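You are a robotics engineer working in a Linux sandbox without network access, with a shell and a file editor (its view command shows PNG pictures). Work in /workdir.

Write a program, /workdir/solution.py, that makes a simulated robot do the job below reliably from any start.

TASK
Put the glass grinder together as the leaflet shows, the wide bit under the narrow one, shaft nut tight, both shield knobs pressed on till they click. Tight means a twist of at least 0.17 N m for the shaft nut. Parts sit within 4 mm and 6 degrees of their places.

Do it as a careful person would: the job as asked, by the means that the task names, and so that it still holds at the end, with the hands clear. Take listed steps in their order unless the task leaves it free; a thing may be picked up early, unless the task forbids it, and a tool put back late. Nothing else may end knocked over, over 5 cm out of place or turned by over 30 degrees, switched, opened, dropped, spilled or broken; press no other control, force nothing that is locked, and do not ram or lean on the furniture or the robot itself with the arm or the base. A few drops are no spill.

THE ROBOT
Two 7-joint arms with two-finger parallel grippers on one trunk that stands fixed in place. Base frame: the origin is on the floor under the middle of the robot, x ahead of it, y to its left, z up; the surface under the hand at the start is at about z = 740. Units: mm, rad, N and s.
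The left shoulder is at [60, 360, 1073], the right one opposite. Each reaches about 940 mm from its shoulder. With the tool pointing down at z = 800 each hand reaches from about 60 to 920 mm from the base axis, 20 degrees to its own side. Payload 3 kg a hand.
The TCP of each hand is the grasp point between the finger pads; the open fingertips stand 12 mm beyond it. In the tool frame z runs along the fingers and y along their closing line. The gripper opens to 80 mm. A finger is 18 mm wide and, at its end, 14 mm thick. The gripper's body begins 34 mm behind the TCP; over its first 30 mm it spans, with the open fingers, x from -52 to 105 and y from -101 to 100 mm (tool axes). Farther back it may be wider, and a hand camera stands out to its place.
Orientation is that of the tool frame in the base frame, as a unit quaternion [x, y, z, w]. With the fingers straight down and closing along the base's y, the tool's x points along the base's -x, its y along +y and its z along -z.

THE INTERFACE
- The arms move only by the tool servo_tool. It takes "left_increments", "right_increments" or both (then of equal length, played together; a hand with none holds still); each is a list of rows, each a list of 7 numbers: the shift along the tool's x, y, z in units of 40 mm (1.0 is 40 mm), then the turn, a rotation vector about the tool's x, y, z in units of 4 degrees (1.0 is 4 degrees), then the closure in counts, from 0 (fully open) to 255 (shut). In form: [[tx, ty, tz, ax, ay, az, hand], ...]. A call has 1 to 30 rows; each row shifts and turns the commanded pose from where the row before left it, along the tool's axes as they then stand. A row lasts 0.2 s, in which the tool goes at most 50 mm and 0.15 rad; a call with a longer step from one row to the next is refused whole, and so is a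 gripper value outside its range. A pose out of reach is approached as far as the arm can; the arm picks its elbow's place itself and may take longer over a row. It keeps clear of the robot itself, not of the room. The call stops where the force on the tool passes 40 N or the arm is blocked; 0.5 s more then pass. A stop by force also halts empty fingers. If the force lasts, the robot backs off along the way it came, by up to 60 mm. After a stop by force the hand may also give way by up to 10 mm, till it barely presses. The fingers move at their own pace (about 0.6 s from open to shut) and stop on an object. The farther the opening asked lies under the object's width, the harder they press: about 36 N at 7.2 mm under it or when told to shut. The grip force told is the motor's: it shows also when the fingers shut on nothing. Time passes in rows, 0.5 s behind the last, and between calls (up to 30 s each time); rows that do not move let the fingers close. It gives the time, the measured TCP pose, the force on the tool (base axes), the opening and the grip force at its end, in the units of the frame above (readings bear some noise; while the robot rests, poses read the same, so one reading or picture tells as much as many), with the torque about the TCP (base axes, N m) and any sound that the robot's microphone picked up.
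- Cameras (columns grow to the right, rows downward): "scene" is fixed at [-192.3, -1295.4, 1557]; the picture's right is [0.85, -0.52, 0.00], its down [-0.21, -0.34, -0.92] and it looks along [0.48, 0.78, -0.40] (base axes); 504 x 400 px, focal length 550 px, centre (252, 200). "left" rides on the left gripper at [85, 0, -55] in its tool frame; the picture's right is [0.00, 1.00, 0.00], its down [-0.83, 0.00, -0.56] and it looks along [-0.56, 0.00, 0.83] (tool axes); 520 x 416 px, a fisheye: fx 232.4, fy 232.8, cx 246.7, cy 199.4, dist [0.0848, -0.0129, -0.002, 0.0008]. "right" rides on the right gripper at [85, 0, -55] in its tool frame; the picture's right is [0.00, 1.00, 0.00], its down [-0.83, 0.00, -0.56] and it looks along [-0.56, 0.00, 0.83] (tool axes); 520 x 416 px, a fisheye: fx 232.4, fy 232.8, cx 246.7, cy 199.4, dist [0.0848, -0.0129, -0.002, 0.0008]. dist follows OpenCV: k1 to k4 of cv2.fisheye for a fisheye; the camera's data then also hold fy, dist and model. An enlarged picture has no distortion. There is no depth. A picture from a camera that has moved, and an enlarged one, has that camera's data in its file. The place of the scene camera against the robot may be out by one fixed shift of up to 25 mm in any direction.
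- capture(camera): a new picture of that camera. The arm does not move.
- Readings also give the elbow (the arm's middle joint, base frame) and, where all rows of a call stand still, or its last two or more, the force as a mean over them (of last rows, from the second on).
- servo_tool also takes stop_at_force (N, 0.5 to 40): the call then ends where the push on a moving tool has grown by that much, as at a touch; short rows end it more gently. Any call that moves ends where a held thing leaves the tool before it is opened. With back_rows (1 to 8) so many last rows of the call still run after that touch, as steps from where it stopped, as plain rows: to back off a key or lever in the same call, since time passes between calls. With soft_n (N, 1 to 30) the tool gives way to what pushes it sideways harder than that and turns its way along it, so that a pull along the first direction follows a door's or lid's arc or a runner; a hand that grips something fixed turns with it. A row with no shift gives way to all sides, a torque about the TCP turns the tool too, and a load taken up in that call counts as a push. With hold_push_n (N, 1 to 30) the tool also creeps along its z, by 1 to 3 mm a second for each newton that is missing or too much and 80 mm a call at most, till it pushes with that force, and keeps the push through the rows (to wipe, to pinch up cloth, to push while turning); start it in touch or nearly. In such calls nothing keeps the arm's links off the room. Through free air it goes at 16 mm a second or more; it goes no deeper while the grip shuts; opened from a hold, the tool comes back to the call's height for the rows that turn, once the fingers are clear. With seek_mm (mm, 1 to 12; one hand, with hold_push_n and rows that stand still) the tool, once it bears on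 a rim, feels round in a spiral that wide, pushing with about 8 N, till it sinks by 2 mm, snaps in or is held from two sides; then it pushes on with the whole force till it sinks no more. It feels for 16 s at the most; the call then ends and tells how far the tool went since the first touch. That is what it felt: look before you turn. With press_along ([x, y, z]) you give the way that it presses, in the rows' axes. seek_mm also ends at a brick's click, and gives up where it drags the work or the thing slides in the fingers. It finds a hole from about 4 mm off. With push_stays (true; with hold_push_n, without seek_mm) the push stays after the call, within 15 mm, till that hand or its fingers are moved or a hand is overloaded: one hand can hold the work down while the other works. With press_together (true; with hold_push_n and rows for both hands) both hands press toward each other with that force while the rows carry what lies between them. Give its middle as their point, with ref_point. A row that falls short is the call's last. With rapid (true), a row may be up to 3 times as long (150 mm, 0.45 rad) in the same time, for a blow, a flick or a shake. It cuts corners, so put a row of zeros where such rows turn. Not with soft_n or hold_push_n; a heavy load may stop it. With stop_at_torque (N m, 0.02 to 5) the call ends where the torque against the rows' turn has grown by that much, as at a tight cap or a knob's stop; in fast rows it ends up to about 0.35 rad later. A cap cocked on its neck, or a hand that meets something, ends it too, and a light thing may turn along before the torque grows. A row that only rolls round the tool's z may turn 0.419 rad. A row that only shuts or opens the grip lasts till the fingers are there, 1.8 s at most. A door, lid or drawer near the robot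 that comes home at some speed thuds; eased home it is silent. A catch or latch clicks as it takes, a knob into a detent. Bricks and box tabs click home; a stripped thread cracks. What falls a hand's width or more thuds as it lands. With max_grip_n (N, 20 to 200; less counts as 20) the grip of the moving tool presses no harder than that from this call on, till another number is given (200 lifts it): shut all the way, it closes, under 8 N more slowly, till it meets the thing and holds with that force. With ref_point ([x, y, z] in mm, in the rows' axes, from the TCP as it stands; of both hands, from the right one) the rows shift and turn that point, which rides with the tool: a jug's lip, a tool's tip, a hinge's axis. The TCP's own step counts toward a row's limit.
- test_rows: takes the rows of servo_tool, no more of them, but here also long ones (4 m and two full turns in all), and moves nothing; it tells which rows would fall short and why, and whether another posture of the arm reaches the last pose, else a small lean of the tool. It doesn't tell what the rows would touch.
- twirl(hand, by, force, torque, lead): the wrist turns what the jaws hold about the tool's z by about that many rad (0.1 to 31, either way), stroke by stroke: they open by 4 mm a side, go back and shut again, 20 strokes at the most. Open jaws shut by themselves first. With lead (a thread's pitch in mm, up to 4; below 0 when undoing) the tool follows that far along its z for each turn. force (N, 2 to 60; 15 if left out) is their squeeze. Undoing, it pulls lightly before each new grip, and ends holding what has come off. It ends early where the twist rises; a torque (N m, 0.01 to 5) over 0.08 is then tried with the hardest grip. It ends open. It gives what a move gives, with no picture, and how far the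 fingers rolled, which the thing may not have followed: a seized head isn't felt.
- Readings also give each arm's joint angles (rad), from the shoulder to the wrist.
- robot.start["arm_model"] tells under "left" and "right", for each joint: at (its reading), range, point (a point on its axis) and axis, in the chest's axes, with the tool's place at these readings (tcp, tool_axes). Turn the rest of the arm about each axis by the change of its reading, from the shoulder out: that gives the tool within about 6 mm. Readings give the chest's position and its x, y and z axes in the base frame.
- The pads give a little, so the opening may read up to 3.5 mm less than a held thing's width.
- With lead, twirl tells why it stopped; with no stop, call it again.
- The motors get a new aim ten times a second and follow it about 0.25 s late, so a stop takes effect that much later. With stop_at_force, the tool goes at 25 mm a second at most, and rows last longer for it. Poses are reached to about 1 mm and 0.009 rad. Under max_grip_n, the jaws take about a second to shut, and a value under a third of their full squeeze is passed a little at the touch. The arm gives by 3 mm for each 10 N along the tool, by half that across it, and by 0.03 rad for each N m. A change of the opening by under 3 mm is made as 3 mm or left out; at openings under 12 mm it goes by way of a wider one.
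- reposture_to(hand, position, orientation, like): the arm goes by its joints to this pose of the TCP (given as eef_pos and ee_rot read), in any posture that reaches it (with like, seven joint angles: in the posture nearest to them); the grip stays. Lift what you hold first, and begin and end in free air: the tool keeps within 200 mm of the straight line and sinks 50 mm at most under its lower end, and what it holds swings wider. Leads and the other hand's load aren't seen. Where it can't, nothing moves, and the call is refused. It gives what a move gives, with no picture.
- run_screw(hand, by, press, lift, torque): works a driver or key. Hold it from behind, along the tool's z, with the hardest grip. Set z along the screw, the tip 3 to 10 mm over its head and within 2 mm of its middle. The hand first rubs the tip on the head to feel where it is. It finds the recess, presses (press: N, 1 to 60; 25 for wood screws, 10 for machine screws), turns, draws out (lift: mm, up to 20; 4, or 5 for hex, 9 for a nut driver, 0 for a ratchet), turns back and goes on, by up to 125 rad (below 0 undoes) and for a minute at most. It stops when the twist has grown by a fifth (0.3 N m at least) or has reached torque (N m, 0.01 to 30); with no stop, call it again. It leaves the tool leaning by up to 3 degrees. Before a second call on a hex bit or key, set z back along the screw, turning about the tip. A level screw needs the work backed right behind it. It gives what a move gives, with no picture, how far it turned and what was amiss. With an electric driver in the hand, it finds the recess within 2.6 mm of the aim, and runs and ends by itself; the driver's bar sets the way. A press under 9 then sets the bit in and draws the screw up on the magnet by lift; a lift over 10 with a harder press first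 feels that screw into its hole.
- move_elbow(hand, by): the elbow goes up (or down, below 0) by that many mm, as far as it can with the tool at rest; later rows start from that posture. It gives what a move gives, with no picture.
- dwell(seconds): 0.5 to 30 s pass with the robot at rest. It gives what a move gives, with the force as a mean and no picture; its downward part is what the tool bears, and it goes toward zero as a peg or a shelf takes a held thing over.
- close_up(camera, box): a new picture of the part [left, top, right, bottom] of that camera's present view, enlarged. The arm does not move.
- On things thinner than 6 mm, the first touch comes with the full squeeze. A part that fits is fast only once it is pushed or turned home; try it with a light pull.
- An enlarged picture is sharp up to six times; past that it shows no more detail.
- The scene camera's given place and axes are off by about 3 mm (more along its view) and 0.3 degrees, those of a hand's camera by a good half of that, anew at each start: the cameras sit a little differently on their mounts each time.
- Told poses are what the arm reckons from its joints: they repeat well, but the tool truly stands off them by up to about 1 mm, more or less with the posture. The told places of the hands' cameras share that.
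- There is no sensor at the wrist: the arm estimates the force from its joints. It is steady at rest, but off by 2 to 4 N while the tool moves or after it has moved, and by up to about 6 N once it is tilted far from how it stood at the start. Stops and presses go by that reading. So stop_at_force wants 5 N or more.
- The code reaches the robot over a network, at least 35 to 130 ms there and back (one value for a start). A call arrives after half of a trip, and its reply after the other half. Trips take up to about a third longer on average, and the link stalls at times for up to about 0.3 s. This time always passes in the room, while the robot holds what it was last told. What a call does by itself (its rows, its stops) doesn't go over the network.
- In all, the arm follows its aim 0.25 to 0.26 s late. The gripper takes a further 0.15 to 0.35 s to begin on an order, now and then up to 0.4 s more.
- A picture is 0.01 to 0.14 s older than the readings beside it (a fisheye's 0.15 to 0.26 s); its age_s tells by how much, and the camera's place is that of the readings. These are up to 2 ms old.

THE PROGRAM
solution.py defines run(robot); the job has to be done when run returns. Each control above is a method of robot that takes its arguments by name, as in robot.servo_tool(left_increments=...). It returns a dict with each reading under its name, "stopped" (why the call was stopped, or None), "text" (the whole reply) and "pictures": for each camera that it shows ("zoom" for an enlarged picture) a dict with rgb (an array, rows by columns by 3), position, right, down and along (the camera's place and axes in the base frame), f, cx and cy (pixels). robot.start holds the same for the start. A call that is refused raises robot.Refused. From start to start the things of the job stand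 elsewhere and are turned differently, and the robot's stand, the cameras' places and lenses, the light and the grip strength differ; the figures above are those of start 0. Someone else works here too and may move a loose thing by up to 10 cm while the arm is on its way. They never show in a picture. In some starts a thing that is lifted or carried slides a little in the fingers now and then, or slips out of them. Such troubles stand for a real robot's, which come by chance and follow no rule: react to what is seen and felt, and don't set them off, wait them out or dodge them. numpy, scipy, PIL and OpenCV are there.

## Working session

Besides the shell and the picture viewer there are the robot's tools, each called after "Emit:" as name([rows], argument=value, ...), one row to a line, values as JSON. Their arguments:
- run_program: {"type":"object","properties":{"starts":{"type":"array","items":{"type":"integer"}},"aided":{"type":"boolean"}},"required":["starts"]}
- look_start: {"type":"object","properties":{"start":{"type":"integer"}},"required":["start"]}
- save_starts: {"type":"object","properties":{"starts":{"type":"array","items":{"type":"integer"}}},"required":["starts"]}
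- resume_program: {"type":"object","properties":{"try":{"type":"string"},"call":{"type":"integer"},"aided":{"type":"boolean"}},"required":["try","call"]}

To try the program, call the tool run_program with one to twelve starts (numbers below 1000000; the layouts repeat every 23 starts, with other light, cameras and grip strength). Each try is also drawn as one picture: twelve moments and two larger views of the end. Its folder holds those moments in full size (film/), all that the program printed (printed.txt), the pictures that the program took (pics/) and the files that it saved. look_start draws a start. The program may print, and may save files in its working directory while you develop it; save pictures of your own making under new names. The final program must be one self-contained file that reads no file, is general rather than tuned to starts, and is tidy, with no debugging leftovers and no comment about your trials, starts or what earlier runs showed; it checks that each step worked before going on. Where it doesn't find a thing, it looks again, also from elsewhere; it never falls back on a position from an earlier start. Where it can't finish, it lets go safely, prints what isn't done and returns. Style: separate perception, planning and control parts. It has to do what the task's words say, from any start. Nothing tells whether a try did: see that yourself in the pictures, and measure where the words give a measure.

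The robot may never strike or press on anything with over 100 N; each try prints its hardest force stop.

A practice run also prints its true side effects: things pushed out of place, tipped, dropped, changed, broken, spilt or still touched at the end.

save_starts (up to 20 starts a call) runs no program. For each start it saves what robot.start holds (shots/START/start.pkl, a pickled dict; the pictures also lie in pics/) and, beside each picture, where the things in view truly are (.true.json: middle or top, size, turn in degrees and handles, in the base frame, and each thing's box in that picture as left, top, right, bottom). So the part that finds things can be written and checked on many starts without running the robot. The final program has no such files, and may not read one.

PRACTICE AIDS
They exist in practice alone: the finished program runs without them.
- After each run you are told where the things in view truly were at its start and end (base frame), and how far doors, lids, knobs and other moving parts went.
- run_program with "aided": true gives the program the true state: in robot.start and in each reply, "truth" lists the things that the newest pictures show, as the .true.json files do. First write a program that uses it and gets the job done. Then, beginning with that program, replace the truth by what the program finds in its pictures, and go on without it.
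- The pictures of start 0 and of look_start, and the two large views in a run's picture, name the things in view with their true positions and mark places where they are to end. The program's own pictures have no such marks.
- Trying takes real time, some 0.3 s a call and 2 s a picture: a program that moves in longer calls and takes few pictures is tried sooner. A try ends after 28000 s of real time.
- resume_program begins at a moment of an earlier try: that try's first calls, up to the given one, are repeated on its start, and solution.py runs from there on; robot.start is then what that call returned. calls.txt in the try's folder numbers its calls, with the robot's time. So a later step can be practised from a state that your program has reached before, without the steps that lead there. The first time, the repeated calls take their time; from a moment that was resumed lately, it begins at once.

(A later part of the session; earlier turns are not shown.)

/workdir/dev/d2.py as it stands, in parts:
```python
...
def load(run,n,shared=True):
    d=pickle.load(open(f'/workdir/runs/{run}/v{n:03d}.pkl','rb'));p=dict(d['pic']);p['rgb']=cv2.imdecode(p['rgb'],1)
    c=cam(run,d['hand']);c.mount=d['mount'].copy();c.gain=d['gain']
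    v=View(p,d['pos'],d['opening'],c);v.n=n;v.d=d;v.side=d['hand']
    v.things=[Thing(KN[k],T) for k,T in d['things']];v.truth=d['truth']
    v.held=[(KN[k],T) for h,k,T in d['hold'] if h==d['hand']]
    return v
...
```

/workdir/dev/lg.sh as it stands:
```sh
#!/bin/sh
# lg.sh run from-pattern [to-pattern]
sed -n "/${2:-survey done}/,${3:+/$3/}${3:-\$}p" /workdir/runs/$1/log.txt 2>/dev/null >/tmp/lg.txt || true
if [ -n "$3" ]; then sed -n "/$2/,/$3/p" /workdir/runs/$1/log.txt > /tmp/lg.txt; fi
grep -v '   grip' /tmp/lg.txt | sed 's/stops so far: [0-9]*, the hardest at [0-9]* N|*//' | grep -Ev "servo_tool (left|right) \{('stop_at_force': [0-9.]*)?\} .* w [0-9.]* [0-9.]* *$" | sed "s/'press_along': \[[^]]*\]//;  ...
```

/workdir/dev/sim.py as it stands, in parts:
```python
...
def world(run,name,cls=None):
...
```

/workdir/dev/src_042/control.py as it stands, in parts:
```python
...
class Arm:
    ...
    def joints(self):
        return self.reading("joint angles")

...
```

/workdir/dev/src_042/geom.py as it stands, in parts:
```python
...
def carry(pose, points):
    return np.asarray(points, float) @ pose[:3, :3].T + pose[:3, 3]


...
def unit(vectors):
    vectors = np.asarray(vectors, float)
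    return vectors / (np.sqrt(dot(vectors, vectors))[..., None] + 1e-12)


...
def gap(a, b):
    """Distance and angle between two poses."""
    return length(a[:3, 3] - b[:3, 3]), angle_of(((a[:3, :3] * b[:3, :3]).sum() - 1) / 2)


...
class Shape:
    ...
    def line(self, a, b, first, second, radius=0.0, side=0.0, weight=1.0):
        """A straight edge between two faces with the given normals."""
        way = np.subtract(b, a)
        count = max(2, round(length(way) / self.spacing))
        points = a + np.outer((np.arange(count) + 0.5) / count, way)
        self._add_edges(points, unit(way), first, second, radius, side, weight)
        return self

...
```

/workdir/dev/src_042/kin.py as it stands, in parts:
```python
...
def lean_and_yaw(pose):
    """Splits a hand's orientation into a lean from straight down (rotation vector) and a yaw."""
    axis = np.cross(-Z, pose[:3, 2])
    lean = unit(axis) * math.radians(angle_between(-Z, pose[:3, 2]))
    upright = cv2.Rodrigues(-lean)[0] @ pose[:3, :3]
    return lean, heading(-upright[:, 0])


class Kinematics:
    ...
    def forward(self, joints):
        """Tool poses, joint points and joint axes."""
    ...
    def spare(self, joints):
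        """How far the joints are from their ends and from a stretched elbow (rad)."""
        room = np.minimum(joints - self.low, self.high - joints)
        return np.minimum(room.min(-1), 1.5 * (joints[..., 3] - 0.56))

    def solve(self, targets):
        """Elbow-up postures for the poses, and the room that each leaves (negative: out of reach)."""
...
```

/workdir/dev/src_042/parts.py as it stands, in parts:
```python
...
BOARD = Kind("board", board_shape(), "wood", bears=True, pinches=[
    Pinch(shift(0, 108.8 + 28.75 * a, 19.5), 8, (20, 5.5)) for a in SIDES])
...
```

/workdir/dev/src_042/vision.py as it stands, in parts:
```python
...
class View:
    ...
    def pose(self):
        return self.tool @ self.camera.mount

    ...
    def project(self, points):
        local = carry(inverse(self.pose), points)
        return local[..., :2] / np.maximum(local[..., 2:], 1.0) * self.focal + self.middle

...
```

```bash
cd /workdir/dev; W=260 ./lg.sh 042_start18 '===== fence' | head -24; cat sim.py; python3 - <<'E'
from sim import *
w,d=world('042_start18','nopath787.pkl')
a=w.arms[0];k=a.kinematics
print(k.low,k.high,a.joints,k.spare(a.joints))
print(k.solve([a.pose]))
print(w.arms[1].pose[:3,3],w.arms[1].joints, lean_and_yaw(w.arms[1].pose))
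print(gap(k.forward(a.joints[None])[0][0],a.pose))
E
```

```text
[156 c740 t1264] ===== fence state09_740.pkl cpu 88 real 976
[156 c740 t1264] route fence [746. 14. 754.] ('9.8', 'left', '[726. -1. 766.] yaw -163 lean 19', 'handover') 3.2s
[157 c744 t1274] near fence [747.4 13.1 754. ] yaw -158.7 tilt 92.1 err [0.4 0.1 -0. ] d [1.2 -1.3 -0.4 -0.1 -0.1 0.2] s 0.77 [156]
[158 c758 t1289] held fence d(tool) [-0. 0.1 -0. 0.1 0. -0.1] err [0.4 0.9 -3.1] [157]
[158 c758 t1289] route fence [747. 13. 802.] ('4.8', 'left', '[727. -2. 813.] yaw -162 lean 19', 'handover') 1.0s
[158 c762 t1298] MISHAP reposture_to was refused: it found no way there; nothing moved
[158 c763 t1298] MISHAP reposture_to was refused: it found no way there; nothing moved
[159 c765 t1300] held fence d(tool) [0. -0.1 -0. 0.2 -0. 0.1] err [1.5 -2.2 -2. ] [158]
[160 c774 t1321] refit fence [503.4 4.1 973.4] yaw -34.4 tilt 67.8 err [1.4 -1.9 -1.6] d [-0.1 0.3 0.3 0.2 0.2 -0.1] s 0.05 [159]
[161 c787 t1337] held fence d(tool) [-0. -0.3 -0. 0.2 -0. 0.4] err [0.7 -1. 1.7] [160]
[161 c787 t1337] route fence [504. 4. 974.] ('1.0', 'right', '[517. -19. 993.] yaw 173 lean 61', 'direct [608. 151. 857.] yaw 93 lean 15')
[161 c787 t1337] NO PATH nopath787.pkl left [390. 530. 1100.] 2.3s
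[161 c787 t1337] MISHAP the left arm finds no way
[161 c789 t1344] route fence [504. 4. 1014.] ('1.0', 'right', '[517. -19. 1033.] yaw 173 lean 61', 'direct [608. 151. 857.] yaw 93 lean 15')
[161 c789 t1344] NO PATH nopath789.pkl left [390. 530. 1100.] 2.1s
[161 c789 t1344] MISHAP the left arm finds no way
[161 c789 t1344] route fence [504. 4. 1014.] ('1.0', 'right', '[517. -19. 1033.] yaw 173 lean 61', 'direct [608. 151. 857.] yaw 93 lean 15')
[161 c789 t1344] NO PATH nopath789.pkl left [390. 530. 1100.] 2.0s
[161 c789 t1344] MISHAP the left arm finds no way
[161 c789 t1344] route fence [504. 4. 1014.] ('1.0', 'right', '[517. -19. 1033.] yaw 173 lean 61', 'direct [608. 151. 857.] yaw 93 lean 15')
[161 c789 t1344] NO PATH nopath789.pkl left [390. 530. 1100.] 2.0s
[161 c789 t1344] MISHAP the left arm finds no way
[161 c789 t1344] route fence [504. 4. 1014.] ('1.0', 'right', '[517. -19. 1033.] yaw 173 lean 61', 'direct [608. 151. 857.] yaw 93 lean 15')
[161 c789 t1344] NO PATH nopath789.pkl left [390. 530. 1100.] 2.1s
# offline worlds from dumped states
from d2 import *
import time
class FakeRobot:
    class Refused(Exception): pass
    def __init__(s,run,readings=None):
        st=pickle.load(open(f'/workdir/runs/{run}/start.pkl','rb'));st['pictures']=pickle.load(open('/workdir/shots/0/start.pkl','rb'))['pictures']
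        if readings: st.update(readings)
        s.start=st
def walls(scene,high):
    far,left=scene.high=np.array(high)
    for xs, ys, zs in (((far, far + 200), (-1500, left + 200), (0, 2500)), ((-500, far), (left, left + 200), (0, 2500)),((240, far), (-1500, left), (TABLE - 200, TABLE))):
        scene.fixtures.append((Shape(400).box(xs, ys, zs, weight=0), SAME))
def world(run,name,cls=None):
    d=pickle.load(open(f'/workdir/runs/{run}/{name}','rb'))
    w=(cls or Scout)(FakeRobot(run,d.get('readings')))
    for k,T in d['things']: w.scene.add(KN[k],T)
    walls(w.scene,d['high'])
    for t in w.scene.of_kind(LEAFLET): w.scene.fixtures.append(leaflet_stand(t))
    for a,m in zip(w.arms,d['mounts']): a.camera.mount=m
    for a,l in zip(w.arms,d.get('loads',[None,None])):
        if l: a.load,a.hold=w.scene.things[l[0]],l[1]
    return w,d
[-2.86 -1.73 -2.86  0.1  -2.86 -0.58 -3.65] [2.86 1.73 2.86 3.04 2.86 3.12 2.08] [-1.1   0.49  1.36  2.54 -1.52 -0.28 -2.11] 0.29296000000000005
(array([[ 0.63, -0.19, -0.01,  2.58,  1.74,  0.43,  1.53]]), array([0.46]))
[517.1 -18.6 993. ] [0.63 0.04 0.   2.36 2.3  0.42 1.73] (array([ 0.89, -0.58,  0.  ]), 172.82247407923984)
(0.5266601067212355, 0.17806792871114824)
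```

```bash
cd /workdir/dev; grep -h 'NO PATH' ../runs/04[012]_*/log.txt | wc -l; grep 'NO PATH' ../runs/04[012]_*/log.txt | grep -v 042_start18 | cut -c1-150; W=200 ./lg.sh 042_start7 '===== sponge' '===== wide' | head -50
```

```text
315
../runs/040_start17/log.txt:[171 c822 t1379] NO PATH nopath822.pkl right [ 420. -480. 1100.] 0.8s
../runs/040_start17/log.txt:[171 c823 t1384] NO PATH nopath823.pkl right [ 420. -480. 1100.] 0.8s
../runs/040_start17/log.txt:[171 c824 t1388] NO PATH nopath824.pkl right [ 420. -480. 1100.] 0.9s
../runs/040_start17/log.txt:[171 c824 t1388] NO PATH nopath824.pkl right [ 420. -480. 1100.] 0.9s
../runs/040_start17/log.txt:[171 c824 t1388] NO PATH nopath824.pkl right [ 420. -480. 1100.] 0.9s
../runs/040_start17/log.txt:[171 c824 t1388] NO PATH nopath824.pkl right [ 420. -480. 1100.] 0.8s
../runs/040_start17/log.txt:[171 c824 t1388] NO PATH nopath824.pkl right [ 420. -480. 1100.] 0.9s
../runs/040_start17/log.txt:[171 c824 t1388] NO PATH nopath824.pkl right [ 420. -480. 1100.] 0.9s
../runs/040_start17/log.txt:[171 c824 t1388] NO PATH nopath824.pkl right [ 420. -480. 1100.] 0.8s
../runs/040_start17/log.txt:[171 c824 t1388] NO PATH nopath824.pkl right [ 420. -480. 1100.] 0.9s
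../runs/040_start17/log.txt:[171 c824 t1388] NO PATH nopath824.pkl right [ 420. -480. 1100.] 0.9s
../runs/040_start17/log.txt:[171 c824 t1388] NO PATH nopath824.pkl right [ 420. -480. 1100.] 0.9s
../runs/040_start17/log.txt:[171 c824 t1388] NO PATH nopath824.pkl right [ 420. -480. 1100.] 0.9s
../runs/040_start17/log.txt:[171 c824 t1388] NO PATH nopath824.pkl right [ 420. -480. 1100.] 0.8s
../runs/040_start17/log.txt:[171 c824 t1388] NO PATH nopath824.pkl right [ 420. -480. 1100.] 0.9s
../runs/040_start17/log.txt:[171 c824 t1388] NO PATH nopath824.pkl right [ 420. -480. 1100.] 0.9s
../runs/040_start17/log.txt:[171 c824 t1388] NO PATH nopath824.pkl right [ 420. -480. 1100.] 0.9s
../runs/040_start17/log.txt:[171 c824 t1388] NO PATH nopath824.pkl right [ 420. -480. 1100.] 0.9s
../runs/040_start17/log.txt:[171 c824 t1388] NO PATH nopath824.pkl right [ 420. -480. 1100.] 0.9s
../runs/040_start17/log.txt:[171 c824 t1388] NO PATH nopath824.pkl right [ 420. -480. 1100.] 0.9s
../runs/040_start17/log.txt:[171 c824 t1388] NO PATH nopath824.pkl right [ 420. -480. 1100.] 0.9s
../runs/040_start17/log.txt:[171 c824 t1388] NO PATH nopath824.pkl right [ 420. -480. 1100.] 0.9s
../runs/040_start17/log.txt:[171 c824 t1388] NO PATH nopath824.pkl right [ 420. -480. 1100.] 0.9s
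../runs/040_start17/log.txt:[171 c824 t1388] NO PATH nopath824.pkl right [ 420. -480. 1100.] 0.9s
../runs/040_start17/log.txt:[171 c824 t1388] NO PATH nopath824.pkl right [ 420. -480. 1100.] 0.9s
../runs/040_start17/log.txt:[171 c824 t1388] NO PATH nopath824.pkl right [ 420. -480. 1100.] 0.9s
../runs/040_start17/log.txt:[171 c824 t1388] NO PATH nopath824.pkl right [ 420. -480. 1100.] 0.9s
../runs/040_start17/log.txt:[171 c824 t1388] NO PATH nopath824.pkl right [ 420. -480. 1100.] 0.9s
../runs/040_start4/log.txt:[264 c1265 t2198] NO PATH nopath1265.pkl right [ 750. -100. 1085.] 0.0s
../runs/040_start4/log.txt:[273 c1299 t2255] NO PATH nopath1299.pkl left [ 750.  130. 1085.] 0.0s
../runs/040_start4/log.txt:[343 c1551 t2696] NO PATH nopath1551.pkl right [ 750. -100. 1085.] 0.0s
../runs/040_start4/log.txt:[352 c1583 t2750] NO PATH nopath1583.pkl left [ 750.  130. 1085.] 0.0s
../runs/040_start4/log.txt:[421 c1833 t3191] NO PATH nopath1833.pkl right [ 750. -100. 1085.] 0.0s
../runs/040_start4/log.txt:[430 c1865 t3246] NO PATH nopath1865.pkl left [ 750.  130. 1085.] 0.0s
../runs/040_start4/log.txt:[501 c2117 t3685] NO PATH nopath2117.pkl right [ 750. -100. 1085.] 0.0s
../runs/040_start4/log.txt:[510 c2151 t3742] NO PATH nopath2151.pkl left [ 750.  130. 1085.] 0.0s
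../runs/041_start16/log.txt:[114 c484 t813] NO PATH nopath484.pkl right [ 750. -100. 1085.] 0.0s
../runs/041_start16/log.txt:[123 c515 t866] NO PATH nopath515.pkl left [ 750.  130. 1085.] 0.0s
../runs/041_start16/log.txt:[157 c633 t1066] NO PATH nopath633.pkl right [ 750. -100. 1085.] 0.0s
../runs/041_start16/log.txt:[166 c664 t1119] NO PATH nopath664.pkl left [ 750.  130. 1085.] 0.0s
../runs/041_start16/log.txt:[200 c784 t1322] NO PATH nopath784.pkl right [ 750. -100. 1085.] 0.0s
../runs/041_start16/log.txt:[209 c815 t1374] NO PATH nopath815.pkl left [ 750.  130. 1085.] 0.0s
../runs/041_start16/log.txt:[243 c935 t1576] NO PATH nopath935.pkl right [ 750. -100. 1085.] 0.0s
../runs/041_start16/log.txt:[252 c966 t1629] NO PATH nopath966.pkl left [ 750.  130. 1085.] 0.0s
../runs/041_start16/log.txt:[286 c1084 t1827] NO PATH nopath1084.pkl right [ 750. -100. 1085.] 0.0s
../runs/041_start16/log.txt:[295 c1115 t1880] NO PATH nopath1115.pkl left [ 750.  130. 1085.] 0.0s
../runs/041_start16/log.txt:[329 c1233 t2077] NO PATH nopath1233.pkl right [ 750. -100. 1085.] 0.0s
../runs/041_start16/log.txt:[338 c1264 t2130] NO PATH nopath1264.pkl left [ 750.  130. 1085.] 0.0s
../runs/042_start7/log.txt:[111 c476 t798] NO PATH nopath476.pkl right [460.62 -54.1  808.91] 0.0s
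```

```bash
cd /workdir/dev; W=200 ./lg.sh 042_start7 '===== wick' '===== wide' | head -50; python3 np.py 042_start7 nopath476.pkl | head -1
```

```text
[111 c475 t792] ===== wick sponge state03_475.pkl cpu 65 real 516
[111 c475 t792] route wick sponge [476. -54. 748.] ('5.0', 'right', '[461. -54. 759.] yaw 1 lean 30', 'direct [698. 184. 850.] yaw -88 lean 60') 0.9s
[111 c476 t798] NO PATH nopath476.pkl right [460.62 -54.1 808.91]
[111 c476 t798] MISHAP the right arm finds no way
[111 c476 t798] route wick sponge [476. -54. 748.] ('5.4', 'right', '[486. -53. 759.] yaw 1 lean 30', 'direct [698. 184. 846.] yaw 92 lean 60') 0.9s
[112 c481 t807] near wick sponge [475.2 -53.5 748.5] yaw 91.4 tilt 89.9 err [-0.8 0.5 0.5] d [-0.4 0.1 0.1 -0. 0. 0. ] s 1.00 [111]
[112 c492 t819] right f15.0 [485.2, -53.2, 763.0] F [0.2, 1.1, 1.0] w 20.5 4.2 stop 1: the held thing left the tool
[112 c493 t820] MISHAP the wick sponge has slipped
[112 c494 t822] route wick sponge [475. -54. 792.] ('3.9', 'right', '[485. -54. 803.] yaw 2 lean 30', 'direct [698. 184. 846.] yaw 92 lean 60')
[114 c501 t836] group housing d [-0. -0.1 -0.3 0.1 -0.1 0. ] err [0.2 0.3 -0.3] s 0.44 [112, 113]
[115 c502 t836] held wick sponge d(tool) [0.4 -0. 0.1 0.2 0.3 -0.1] err [0.3 -1.3 -0.5] [114]
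[116 c506 t840] held wick sponge d(tool) [-5.6 -0. 4. 0.2 -15.1 0. ] err [0.1 5.8 2. ] [115]
[116 c506 t840] MISHAP the wick sponge has slid in the fingers
[116 c507 t842] route wick sponge [698. 200. 888.] ('2.4', 'right', '[698. 184. 896.] yaw 92 lean 60', 'direct [699. 180. 847.] yaw 92 lean 45')
[118 c512 t848] group housing d [-0.7 -1.2 0.2 0.2 0. 0.1] err [-0.4 -0.7 0.2] s 0.64 [116, 117]
[119 c513 t848] held wick sponge d(tool) [6.3 0.2 -4.1 -0.3 6.9 -0.7] err [-0.6 -1.5 -0.5] [118]
[119 c513 t848] MISHAP the wick sponge has slid in the fingers
[119 c514 t851] route wick sponge [698. 188. 909.] ('3.0', 'right', '[698. 181. 922.] yaw 92 lean 46', 'direct [698. 185. 848.] yaw 91 lean 52')
[121 c518 t853] group housing d [0. -0.6 0.3 0.1 0. 0. ] err [-0.4 -1.1 0.3] s 0.58 [119, 120]
[122 c519 t853] held wick sponge d(tool) [0.1 -0. -0. -0.1 0.3 -0.1] err [-0.5 -1.9 -0.8] [121]
[123 c523 t857] held wick sponge d(tool) [-0.3 0. 0.3 0. -0.4 -0.5] err [-0.2 -0.8 -0.9] [122]
[123 c523 t857] group housing d [0.2 0.3 -0.2 0. 0. 0. ] err [-0.2 -0.7 0. ] s 0.50 [119, 120, 122]
[123 c523 t857] refit water tray [697. 216.4 825. ] yaw -178.5 tilt 0.2 err [0. -0.6 -0. ] d [-0.1 0.2 0.1 0.1 0. -0.1] s 0.58 [119, 120, 122]
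[123 c531 t866] lowered, left 0.6
[125 c539 t878] SEATED [0.1 7.5] s 0.51 TRUE off [-0. 4. 6.] tilt 157 [123, 124]
[125 c539 t878] regrip ('left', '[698. 193. 851.] yaw -88 lean 15') 0.8s
[126 c546 t893] near wick sponge [696.8 193.9 842.7] yaw 177.2 tilt 0.4 err [-0.2 -4.1 1.7] d [-0.9 0.5 0.2 -0.1 0.4 -4.3] s 0.13 [125]
[126 c546 t893] MISHAP the wick sponge is not where it was
[128 c555 t914] SEATED [0.5 2.9] s 0.39 TRUE off [-0. 4. 6.] tilt 157 [126, 127]
[130 c562 t927] examine wick sponge [697.4 198.2 841.2] yaw 0.4 tilt 23.1 err [0.4 0.2 0.2] score 0.86 1.8s
[130 c562 t927] route wick sponge [697. 198. 841.] ('1.2', 'left', '[697. 199. 858.] yaw -90 lean 7', 'direct [698. 188. 851.] yaw -88 lean 30') 1.1s
[131 c567 t937] near wick sponge [697.5 198.2 841.2] yaw 0.6 tilt 23.5 err [0.5 0.2 0.2] d [0.1 0. 0. -0.3 0. 0.2] s 0.82 [130]
[131 c577 t948] left {} [696.8, 199.3, 858.0] F [-0.9, -0.9, 0.4] w 17.0 19.0 stop 1: the held thing left the tool
[131 c582 t956] MISHAP the wick sponge is not in the fingers
[133 c591 t978] SEATED [1. 0.7] s 0.72 TRUE off [-0. -0. 0.] tilt 180 [131, 132]
[133 c591 t978] ===== wide bit state04_591.pkl cpu 73 real 629
[ 393. -529. 1101.] yaw 0 lean 0 [-0.47 -0.56  0.    2.54  0.    1.16 -0.47] -> [461. -54. 809.] yaw 1 lean 30 (array([[ 0.73,  0.38, -0.13,  2.36, -1.74,  0.24,  2.28]]), array([-0.2])) 25.3
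```

```bash
cd /workdir/dev; W=200 ./lg.sh 042_start8 'INJECTED DROP narrow' | head -30; grep -n 'BOARD\|RACK' ../src/parts.py; python3 d2.py 042_start8 3 440 243 244 245
```

```text
[238 c1303 t2158] INJECTED DROP narrow guard [762.04 -78.63 930.71]
[238 c1304 t2159] right {} [761.3, -78.4, 951.9] F [0.1, -1.1, -1.8] w 17.0 0.1 heard: thud
[238 c1307 t2162] MISHAP the narrow guard is not in the fingers
[241 c1318 t2182] examine narrow guard [768. -31. 740.3] yaw 5.4 tilt 90.2 err [0. 0. -0.7] score 0.87 2.1s
[241 c1318 t2182] route narrow guard [768. -31. 740.] ('21.5', 'right', '[769. -53. 758.] yaw 140 lean 1', 'drag [742. -65. 758.] yaw 140 lean 1') 1.1s
[242 c1325 t2197] near narrow guard [767.1 -30.6 740.9] yaw 5.4 tilt 90.1 err [-0.9 0.4 -0.1] d [-0.9 0.4 0.6 0.1 -1.6 -0.1] s 0.94 [241]
[242 c1327 t2201] right f7.0 [769.2, -51.8, 755.0] F [-0.6, -0.8, 0.4] w 25.2 0.0 stop 10: force
[242 c1328 t2204] right {push: 10.0, } [744.6, -62.7, 754.7] F [4.0, 1.8, 11.1] w 24.5 0.2 
[244 c1337 t2220] examine narrow guard [742.8 -41.3 741. ] yaw 5.5 tilt 89.3 err [-0.2 0.7 -0. ] score 0.92 0.3s
[244 c1337 t2220] route narrow guard [743. -41. 741.] None 2.6s
[244 c1337 t2220] route narrow guard [743. -41. 741.] None 2.1s
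[244 c1337 t2220] room for narrow guard ('board', array([-0.02, -30. , 0. ]), []) 3.8s
[245 c1345 t2247] near board [614.6 -144.6 756.1] yaw -0.1 tilt 0.2 d [-0.6 -0.1 -0.1 0. 0.3 -0.1] s 0.87 [244]
[245 c1347 t2251] left f7.0 [658.3, -127.4, 779.9] F [0.3, 0.4, 0.4] w 17.3 0.0 stop 7: force
[245 c1347 t2251] MISHAP the fingers met something on their way to the board
[245 c1348 t2253] route narrow guard [743. -41. 741.] None 2.7s
[245 c1348 t2253] route narrow guard [743. -41. 741.] None 2.2s
[245 c1348 t2253] room for narrow guard ('board', array([-0.07, -30. , 0. ]), []) 3.1s
[246 c1352 t2264] near board [614.4 -144.7 756. ] yaw -0.1 tilt 0.3 d [-0.2 -0. -0. 0.1 0. 0. ] s 0.77 [245]
[246 c1354 t2268] left f7.0 [658.5, -128.1, 779.9] F [-0.7, 0.6, -0.3] w 17.3 0.1 stop 7: force
[246 c1354 t2268] MISHAP the fingers met something on their way to the board
[246 c1355 t2270] route narrow guard [743. -41. 741.] None 2.6s
[246 c1355 t2270] route narrow guard [743. -41. 741.] None 2.3s
[246 c1355 t2270] room for narrow guard ('board', array([-0.07, -30. , 0. ]), []) 3.0s
[247 c1359 t2281] near board [614.6 -144.7 756. ] yaw -0.1 tilt 0.3 d [0.2 0. -0. -0. 0. 0. ] s 0.87 [246]
[247 c1361 t2285] left f7.0 [658.3, -127.1, 780.0] F [-1.2, 0.1, -1.8] w 17.3 0.1 stop 7: force
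[247 c1361 t2285] MISHAP the fingers met something on their way to the board
[247 c1362 t2287] route narrow guard [743. -41. 741.] None 2.7s
[247 c1362 t2287] route narrow guard [743. -41. 741.] None 2.3s
[247 c1362 t2287] room for narrow guard ('board', array([-0.07, -30. , 0. ]), []) 3.2s
232:BOARD = Kind("board", board_shape(), "wood", bears=True, pinches=[
234:RACK = Kind("rack", rack_shape(), "wood", [SAME, ROUND_ABOUT], bears=True, pinches=[
256:LOADS = {BOARD: [(POST, (0, 27.5, 14)), (POST, (0, -27.5, 14))],
257:         RACK: [(WIDE_GUARD, (0, -45, 12)), (NARROW_GUARD, (0, 0, 12)), (NARROW_GUARD, (0, 45, 12))]}
259:HANDLES = {HOUSING: [HOUSING, NUT, POST], BOARD: [BOARD], RACK: [RACK, NARROW_GUARD]}
```

View /tmp/m.png

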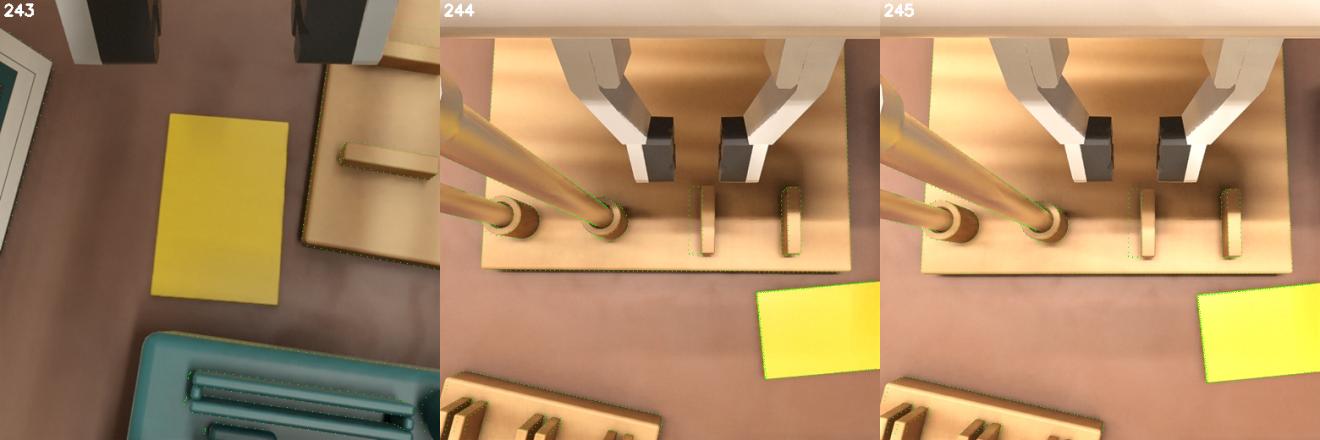

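```bash
cd /workdir/dev; sed -n '1,400p' ../src/parts.py
```

```text
from geom import *

# ======================================================================
# THE KIT: each part's frame lies under its middle, upright as assembled
# ======================================================================

TABLE = 740.0
DECK = 70.0


def housing_shape():
    """Origin under the shaft; the long slot is at the back, toward +y."""
    shape = Shape(2.5).box((-120, 120), (-90, 100), (5, DECK), 4.6).box((-110, 110), (-80, 90), (0, 5), weight=0)
    shape.turned([(0, DECK), (6.4, DECK), (6.4, 85), (4, 85), (4, 149.2), (3.2, 150), (0, 150)])
    for a in SIDES:
        shape.turned([(0, DECK), (10.5, DECK), (10.5, 92), (7.7, 92), (6.4, 90.9), (6.4, DECK)], (107 * a, 0))
        shape.box((-83.8, 83.8), (90 + 1.8 * a, 90 + 5.45 * a), (DECK, 84.2), 1.5)
        for b in SIDES:
            shape.box((105 * a + 1.8 * b, 105 * a + 5.45 * b), (18.2, 81.8), (DECK, 84.2), 1.5)
            shape.box((91 * a, 96 * a), (55 * b, 75 * b), (DECK, 77), 1.8)
            shape.box((68 * a, 88 * a), (76 * b, 81 * b), (DECK, 77), 1.8)
    return shape


def tray_shape():
    """What stands inside it is white on white, so those edges count for little."""
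    shape = Shape(2.0).box((-90, 90), (-75, 75), (0, 3.7), 0.3, weight=0.3)
    shape.turned([(0, 4), (11, 4), (11, 14), (7.2, 14), (7.2, 4)], weight=0.6, foot=0.2)
    for a in SIDES:
        shape.box((87 * a, 90.1 * a), (-75, 75), (4, 24), 0.6, foot=0)
        shape.box((-87, 87), (72 * a, 75.1 * a), (4, 24), 0.6, foot=0)
        for b in SIDES:
            shape.turned([(0, 4), (5.5, 4), (5.5, 24), (3, 24), (3, 29), (2.2, 29.8), (0, 29.8)], (68 * a, 52 * b), 0.25)
            shape.box((-15.4, 15.4), (22.8 * a + 8.8 * b, 22.8 * a + 11.4 * b), (4, 10), 1, 0.2)
            shape.box((12.9 * b, 15.4 * b), (22.8 * a - 8.8, 22.8 * a + 8.8), (4, 10), 1, 0.2)
    return shape


def grid_shape():
    """The rib runs along its +x edge, the notch is in its -x edge."""
    shape = Shape(2.0).box((-28.5, 40.5), (-75, 75), (0, 5), weight=0).box((40.5, 44.5), (-75, 75), (0, 17), 1)
    for z, normal, weight in ((0, -Z, 0.5), (5, Z, 1.0)):
        shape.line((-28.5, -35, z), (-28.5, 35, z), normal, -X, weight=weight)
        for a in SIDES:
            shape.line((-44.5, 75 * a, z), (40.5, 75 * a, z), normal, a * Y, weight=weight)
            shape.line((-44.5, 35 * a, z), (-28.5, 35 * a, z), normal, -a * Y, weight=weight)
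            shape.line((-44.5, 35 * a, 0.8 * z), (-44.5, 75 * a, 0.8 * z), normal, -X, weight=weight)
    for a in SIDES:
        shape.box((-44.5, -28.5), (35 * a, 75 * a), (0, 5), weight=0)
        shape.circle(3.5, 4, at=(23, 52 * a), weight=2).circle(3.25, 4, at=(-5, 52 * a), weight=2)
    return shape


def shield_shape():
    shape = Shape(2.5, is_clear=True).box((-120, 120), (-40, 40), (0, 3.7)).box((-30, 30), (-6, 6), (3.7, 20), 2)
    for a in SIDES:
        shape.circle(4, 3.7, at=(107 * a, 0))
    return shape


def ring_shape(radius, height, edge, bore, lead_in, bands=()):
    shape = Shape(1.2).turned([(bore, 0), (radius - edge, 0), (radius, edge), (radius, height - edge),
                               (radius - edge, height), (bore, height)], foot=1)
    for z, up in ((0, -1), (height, 1)):
        shape.circle(bore + lead_in, z, (0, up), (-1, 0), weight=0.7).circle(bore, z - up * lead_in, (0, up), (-1, 0))
    for z in bands:
        shape.circle(radius, z, (1, 0.01), (1, -0.01), weight=0.5)
    return shape


def knob_shape():
    shape = Shape(1.2).turned([(0, 0), (10, 0), (10, 12.6), (8, 14.6), (0, 14.6)], foot=1)
    return shape.circle(3.2, 0, (0, -1), (-1, 0), weight=2)


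def block_shape(x, y, z, rounding):
    return Shape(1.5).box((-x / 2, x / 2), (-y / 2, y / 2), (0, z), rounding, foot=1)


def fence_shape():
    shape = Shape(1.5).box((-55, 55), (-6, 6), (8, 24), 1, foot=1)
    for a in SIDES:
        shape.turned([(0, 0), (2.75, 0), (2.75, 8), (0, 8)], (40 * a, 0))
    return shape


def post_shape():
    return Shape(1.5).turned([(0, 0), (5, 0), (6, 1), (6, 112), (9, 112), (9, 116), (3, 116), (3, 127.2), (2.2, 128), (0, 128)])


def board_shape():
    """Origin between the two cups for the posts."""
    shape = Shape(3.0).box((-150, 29.7), (-52.3, 177.3), (0, 14), 1.7)
    for a in SIDES:
        shape.turned([(0, 14), (11, 14), (11, 32), (7.4, 32), (7.4, 14)], (0, 27.5 * a))
        shape.box((-20, 20), (108.8 + 24.8 * a, 108.8 + 32.7 * a), (14, 25), 1)
    return shape


def rack_shape():
    shape = Shape(2.5).box((-50, 50), (-66.8, 66.8), (0, 12), 1.5)
    for slot, a in itertools.product((-45, 0, 45), SIDES):
        shape.box((-42, 42), (slot + 2.1 * a, slot + 8 * a), (12, 28), 0.5)
    return shape


@functools.lru_cache(None)
def hand_shape(opening):
    """The gripper in the tool's frame, with its camera and the wrist behind it."""
    shape = Shape(3.0)
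    for a in SIDES:
        for half, inner, outer, zs in ((9, 0, 14, (-6, 12)), (10, 4, 21, (-16, -6)), (10.5, 9, 26.5, (-34, -16))):
            shape.box((-half, half), (a * (opening / 2 + inner), a * (opening / 2 + outer)), zs, weight=0)
    for xs, half, zs in (((-21, 21), 101, (-52, -34)), ((-26, 26), 104, (-75, -52)), ((-33, 33), 104, (-115, -75)),
                         ((-52, -24), 18, (-82, -45)), ((71, 106), 14, (-82, -48)), ((26, 80), 6, (-98, -64)),
                         ((-47, 47), 90, (-160, -112))):
        shape.box(xs, (-half, half), zs, weight=0)
    return shape.turned([(0, -260), (50, -260), (50, -160), (0, -160)], weight=0)


def pads_shapes(opening):
    """The black pads as plain blocks, and those of their edges that the hand's camera sees sharply."""
    blocks, edges = Shape(1.0), Shape(1.0)
    for a in SIDES:
        blocks.box((-8.8, 8.8), (a * (opening / 2 + 0.7), a * (opening / 2 + 9.5)), (-5.6, 9.25), foot=1)
        for ends in (((8.8, 9.5, -4.5), (8.8, 9.5, 7.3)), ((8.8, 2, 9.25), (8.8, 8.3, 9.25)), ((-8.8, 1.5, -5.6), (-8.8, 6, -5.6))):
            edges.line(*(ends + Y * opening / 2) * (1, a, 1), X, -Z)
    edges.skin = blocks.skin
    return blocks, edges


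@dataclass(eq=False)
class Pinch:
    """Two faces by which a part can be held.

    Its frame closes along y; half is its extent along x and z; the part is wider by bulge on the fingers' way there.
    """
    pose: np.ndarray
    width: float
    half: tuple
    cost: float = 0.0
    bulge: float = 0.0

    @property
    def is_thin(self):
        """Are its faces the mere edges of a plate?"""
        return 0 < self.half[0] < 2

    def about(self, rotation):
        """A turn in its frame, as a turn in the part's."""
        return self.pose @ rotation @ inverse(self.pose)


@dataclass(eq=False)
class Kind:
    """What is known about one sort of thing.

    Twins are turns that leave it the same, lies the ways it can rest; bears tells that things can lie on it, coloured
    how much of its rim shows its colour, squeeze by how many mm the fingers close on it if it is soft, and wobble by
    how many degrees it may lean about its x where it stands. A slim one shows only its edge to the hand that holds it.
    """
    name: str
    shape: Shape
    colour: str
    twins: list = field(default_factory=lambda: [np.eye(4)])
    lies: list = field(default_factory=lambda: [np.eye(4)])
    pinches: list = field(default_factory=list)
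    is_round: bool = False
    is_slim: bool = False
    bears: bool = False
    coloured: float = 0.6
    squeeze: float = math.inf
    wobble: float = 0.4

    @property
    def is_soft(self):
        return math.isfinite(self.squeeze)

    @property
    def can_be_set_down(self):
        return self.shape.radius < 30

    def about_centre(self, rotation):
        return shift(*self.shape.centre) @ rotation @ shift(*-self.shape.centre)

    def symmetries(self):
        spins = [turn(Z, angle) for angle in range(0, 360, 15 if self.is_round else 360)]
        return np.array([self.about_centre(spin @ twin) for twin in self.twins for spin in spins])

    def gap(self, a, b):
        """Distance and angle between two poses, as far as they can be told apart."""
        distance = length(carry(a, self.shape.centre) - carry(b, self.shape.centre))
        if self.is_round:
            return distance, min(angle_between((a @ twin)[:3, 2], b[:3, 2]) for twin in self.twins)
        return distance, min(gap(a @ twin, b)[1] for twin in self.twins)

    def lie_of(self, pose):
        """The way of resting that is nearest to a pose."""
        return max((lie @ twin for lie in self.lies for twin in self.symmetries), key=lambda lie: lie[2, :3] @ pose[2, :3])

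    def resting(self, rotation, x, y, z):
        """Its pose with the given turn, its middle over (x, y) and its lowest point at z."""
        middle = carry(rotation, self.shape.centre)
        return moved(rotation, (x - middle[0], y - middle[1], z - carry(rotation, self.shape.corners)[:, 2].min()))


ROUND_ABOUT, OVER, ON_BACK, ON_END = turn(Z, 180), turn(X, 180), turn(X, 90), turn(Y, 90)
BOX_TWINS = [SAME, ROUND_ABOUT, OVER, turn(Y, 180)]
ACROSS = turn(Z, 90)


def round_kind(name, shape, colour, twins, lies, **rest):
    width, _, height = shape.bounds[1] - shape.bounds[0]
    middle = shift(0, 0, height / 2)
    pinches = [Pinch(middle, round(width + 0.2), (0, height / 2 - 0.5)),
               Pinch(middle @ ON_BACK, height, (0.4 * width, 0.4 * width), 1.0)]
    return Kind(name, shape, colour, twins, lies, pinches, True, **rest)


def block_kind(name, colour, x, y, z, rounding, lies=(SAME, ON_BACK, ON_END), **rest):
    middle = shift(0, 0, z / 2)
    pinches = [Pinch(middle, y, (x / 2, z / 2)), Pinch(middle @ ACROSS, x, (y / 2, z / 2)),
               Pinch(middle @ ON_BACK, z, (x / 2, y / 2))]
    return Kind(name, block_shape(x, y, z, rounding), colour, BOX_TWINS, lies,
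                [pinch for pinch in pinches if pinch.width < 70], **rest)


LEAFLET = Kind("leaflet", Shape(6).box((0, 4), (-210, 210), (5, 302), foot=1), "white", lies=[turn(Y, 30)])
HOUSING = Kind("housing", housing_shape(), "teal", bears=True, pinches=[
    Pinch(shift(0, 0, 122) @ turn(Z, yaw), 8, (0, 26)) for yaw in range(0, 180, 30)])
BOARD = Kind("board", board_shape(), "wood", bears=True, pinches=[
    Pinch(shift(0, 108.8 + 28.75 * a, 19.5), 8, (20, 5.5)) for a in SIDES])
RACK = Kind("rack", rack_shape(), "wood", [SAME, ROUND_ABOUT], bears=True, pinches=[
    Pinch(shift(0, slot, 20), 16, (42, 8)) for slot in (0, 45)])
TRAY = Kind("water tray", tray_shape(), "white", [SAME, ROUND_ABOUT], bears=True, coloured=0.4, pinches=[
    Pinch(shift(0, 73.5, 14), 3, (60, 10)), Pinch(shift(88.5, 0, 14) @ ACROSS, 3, (45, 10))])
GRID = Kind("work grid", grid_shape(), "grey", bears=True, pinches=[Pinch(shift(42.5, 0, 11) @ ACROSS, 4, (75, 6))])
SHIELD = Kind("eye shield", shield_shape(), "grey", [SAME, ROUND_ABOUT], bears=True, pinches=[
    Pinch(shift(0, 0, 12), 12, (30, 8)), Pinch(shift(0, 0, 12) @ ACROSS, 60, (6, 8), 1.5)])
SEAL = round_kind("shaft seal", ring_shape(12, 8, 0.9, 4.15, 0.1), "red", [SAME, OVER], [SAME, ON_END], squeeze=3.0)
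WIDE_BIT = round_kind("wide bit", ring_shape(12.55, 25, 0.5, 4.2, 1, (4, 21)), "brass", [SAME, OVER], [SAME, ON_END])
NARROW_BIT = round_kind("narrow bit", ring_shape(8.5, 20, 0.5, 4.2, 1, (7, 13)), "brass", [SAME, OVER], [SAME, ON_END])
NUT = round_kind("shaft nut", ring_shape(12.4, 12, 0.2, 4.2, 0.1), "black", [SAME, OVER], [SAME, ON_END])
KNOB = round_kind("shield knob", knob_shape(), "black", [SAME], [SAME, ON_END, OVER])
POST = Kind("shield post", post_shape(), "grey", lies=[SAME, turn(Y, 88.5)], is_round=True, coloured=0.0,
            pinches=[Pinch(shift(0, 0, 60), 12, (0, 50), bulge=6)])
FILLER = block_kind("filler block", "blue", 24, 16, 25, 1)
SPONGE = block_kind("wick sponge", "yellow", 24, 16, 42, 1.5, squeeze=3.5)
WIDE_GUARD, NARROW_GUARD = (block_kind(name, "yellow", width, 3, 85, 0.5, (turn(X, 2.5), ON_BACK), is_slim=True, wobble=5.0)
                            for name, width in (("wide guard", 160), ("narrow guard", 56)))
FENCE = Kind("fence", fence_shape(), "orange", [SAME, ROUND_ABOUT], [SAME, ON_BACK, OVER], is_slim=True, pinches=[
    Pinch(shift(0, 0, 16), 12, (55, 8)), Pinch(shift(0, 0, 16) @ ON_BACK, 16, (36, 6))])

# The holders, and what stands in them when the kit is laid out.
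LOADS = {BOARD: [(POST, (0, 27.5, 14)), (POST, (0, -27.5, 14))],
         RACK: [(WIDE_GUARD, (0, -45, 12)), (NARROW_GUARD, (0, 0, 12)), (NARROW_GUARD, (0, 45, 12))]}
# The things that can be slid along the table, and by what they may be taken for that.
HANDLES = {HOUSING: [HOUSING, NUT, POST], BOARD: [BOARD], RACK: [RACK, NARROW_GUARD]}


def loaded(holder, colour):
    shape = Shape(holder.shape.spacing).joined(holder.shape, np.zeros(3))
    for kind, offset in LOADS[holder]:
        shape.joined(kind.shape, np.array(offset))
    return Kind(holder.name, shape, colour, coloured=0.3)


@dataclass(eq=False)
class Step:
    """A part's seat in the housing's frame.

    It begins to engage entry mm above the seat. Its mates are the earlier steps whose parts take it, each with the
    place where they meet. The first grasp takes it no farther than short mm above the seat, with up to push N.
    """
    name: str
    kind: Kind
    seat: np.ndarray
    entry: float
    mates: list = field(default_factory=list)
    short: float = 0.0
    push: float = 12.0
    screwed: bool = False
    clicks: bool = False


def leaflet_steps():
    """The leaflet's steps, in its order."""
    tray = Step("water tray", TRAY, shift(0, 0, DECK), 15)
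    grids = [Step("work grid", GRID, turn(Z, 90 - 90 * a) @ shift(45, 0, 94), 6, [(tray, (68 * a, 52 * b)) for b in SIDES])
             for a in SIDES]
    posts = [Step("shield post", POST, shift(107 * a, 0, DECK), 22) for a in SIDES]
    pins = [(post, (107 * a, 0)) for a, post in zip(SIDES, posts)]
    return [
        tray,
        Step("shaft seal", SEAL, shift(0, 0, 85), 65, short=25, push=28),
        Step("filler block", FILLER, shift(0, -23, 74), 6, [(tray, (12 * a, -23)) for a in SIDES]),
        Step("wick sponge", SPONGE, shift(0, 23, 74), 6, [(tray, (12 * a, 23)) for a in SIDES]),
        Step("wide bit", WIDE_BIT, shift(0, 0, 93), 57),
        Step("narrow bit", NARROW_BIT, shift(0, 0, 118), 32),
        Step("shaft nut", NUT, shift(0, 0, 138), 12, screwed=True),
        *grids,
        Step("fence", FENCE, shift(0, -52, 91), 8, [(grid, (40 * a, -52)) for a, grid in zip(SIDES, grids)]),
        Step("wide guard", WIDE_GUARD, shift(0, 90, DECK), 14),
        *[Step("narrow guard", NARROW_GUARD, shift(105 * a, 50, DECK) @ ACROSS, 14) for a in SIDES],
        *posts,
        Step("eye shield", SHIELD, shift(0, 0, 186), 12, pins),
        *[Step("shield knob", KNOB, shift(*place, 190), 8, [(post, place)], push=30, clicks=True) for post, place in pins]]


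@dataclass(eq=False)
class Thing:
    """One piece of the kit, and where it is thought to be."""
    kind: Kind
    pose: np.ndarray

    @property
    def centre(self):
        return carry(self.pose, self.kind.shape.centre)

    @property
    def body(self):
        return self.kind.shape, self.pose

    @property
    def is_flat_guard(self):
        return self.kind in (WIDE_GUARD, NARROW_GUARD) and abs(self.pose[2, 1]) > 0.9

    def carries(self, other):
        """Does another thing rest on its base, and not on the table?"""
        low, high = self.kind.shape.boxes[0]
        middle = carry(inverse(self.pose), other.centre)[:2]
        lowest = carry(inverse(self.pose) @ other.pose, other.kind.shape.corners)[:, 2].min()
        return (middle > low[:2]).all() and (middle < high[:2]).all() and abs(lowest - high[2]) < 5
```

```bash
cd /workdir/dev; cat > t41.py <<'E'
from d2 import *
ims=[]
for run in ['042_start14','042_start8','042_start3','042_start7','042_start11','042_start13','042_start15','042_start18']:
    v=load(run,29);vs=[load(run,n) for n in (27,28,29)]
    b=[t for t in load(run,31).things if t.kind is BOARD][0]
    best=max(vs,key=lambda v:-abs(unit(v.eye-carry(b.pose,(0,-100,20)))@b.pose[:3,1]))
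    # ortho map at rib top
    xs,ys=np.arange(-40,40,0.25),np.arange(-170,170,0.25)
    P=np.stack(np.meshgrid(xs,ys,[28.],indexing='ij'),-1).reshape(-1,3)
    uv=best.project(carry(b.pose,P)).reshape(len(xs),len(ys),2).astype(np.float32)
    im=cv2.remap(best.rgb[:,:,::-1].copy(),uv[...,0],uv[...,1],cv2.INTER_LINEAR)[80:240]
    for y in range(-160,170,10): cv2.line(im,(int((y+170)*4),0),(int((y+170)*4),8 if y%50 else 20),(255,0,0),1)
    ims.append(im)
cv2.imwrite('/tmp/m.png',np.vstack(ims))
E
python3 t41.py
```

```text
(no output)
```

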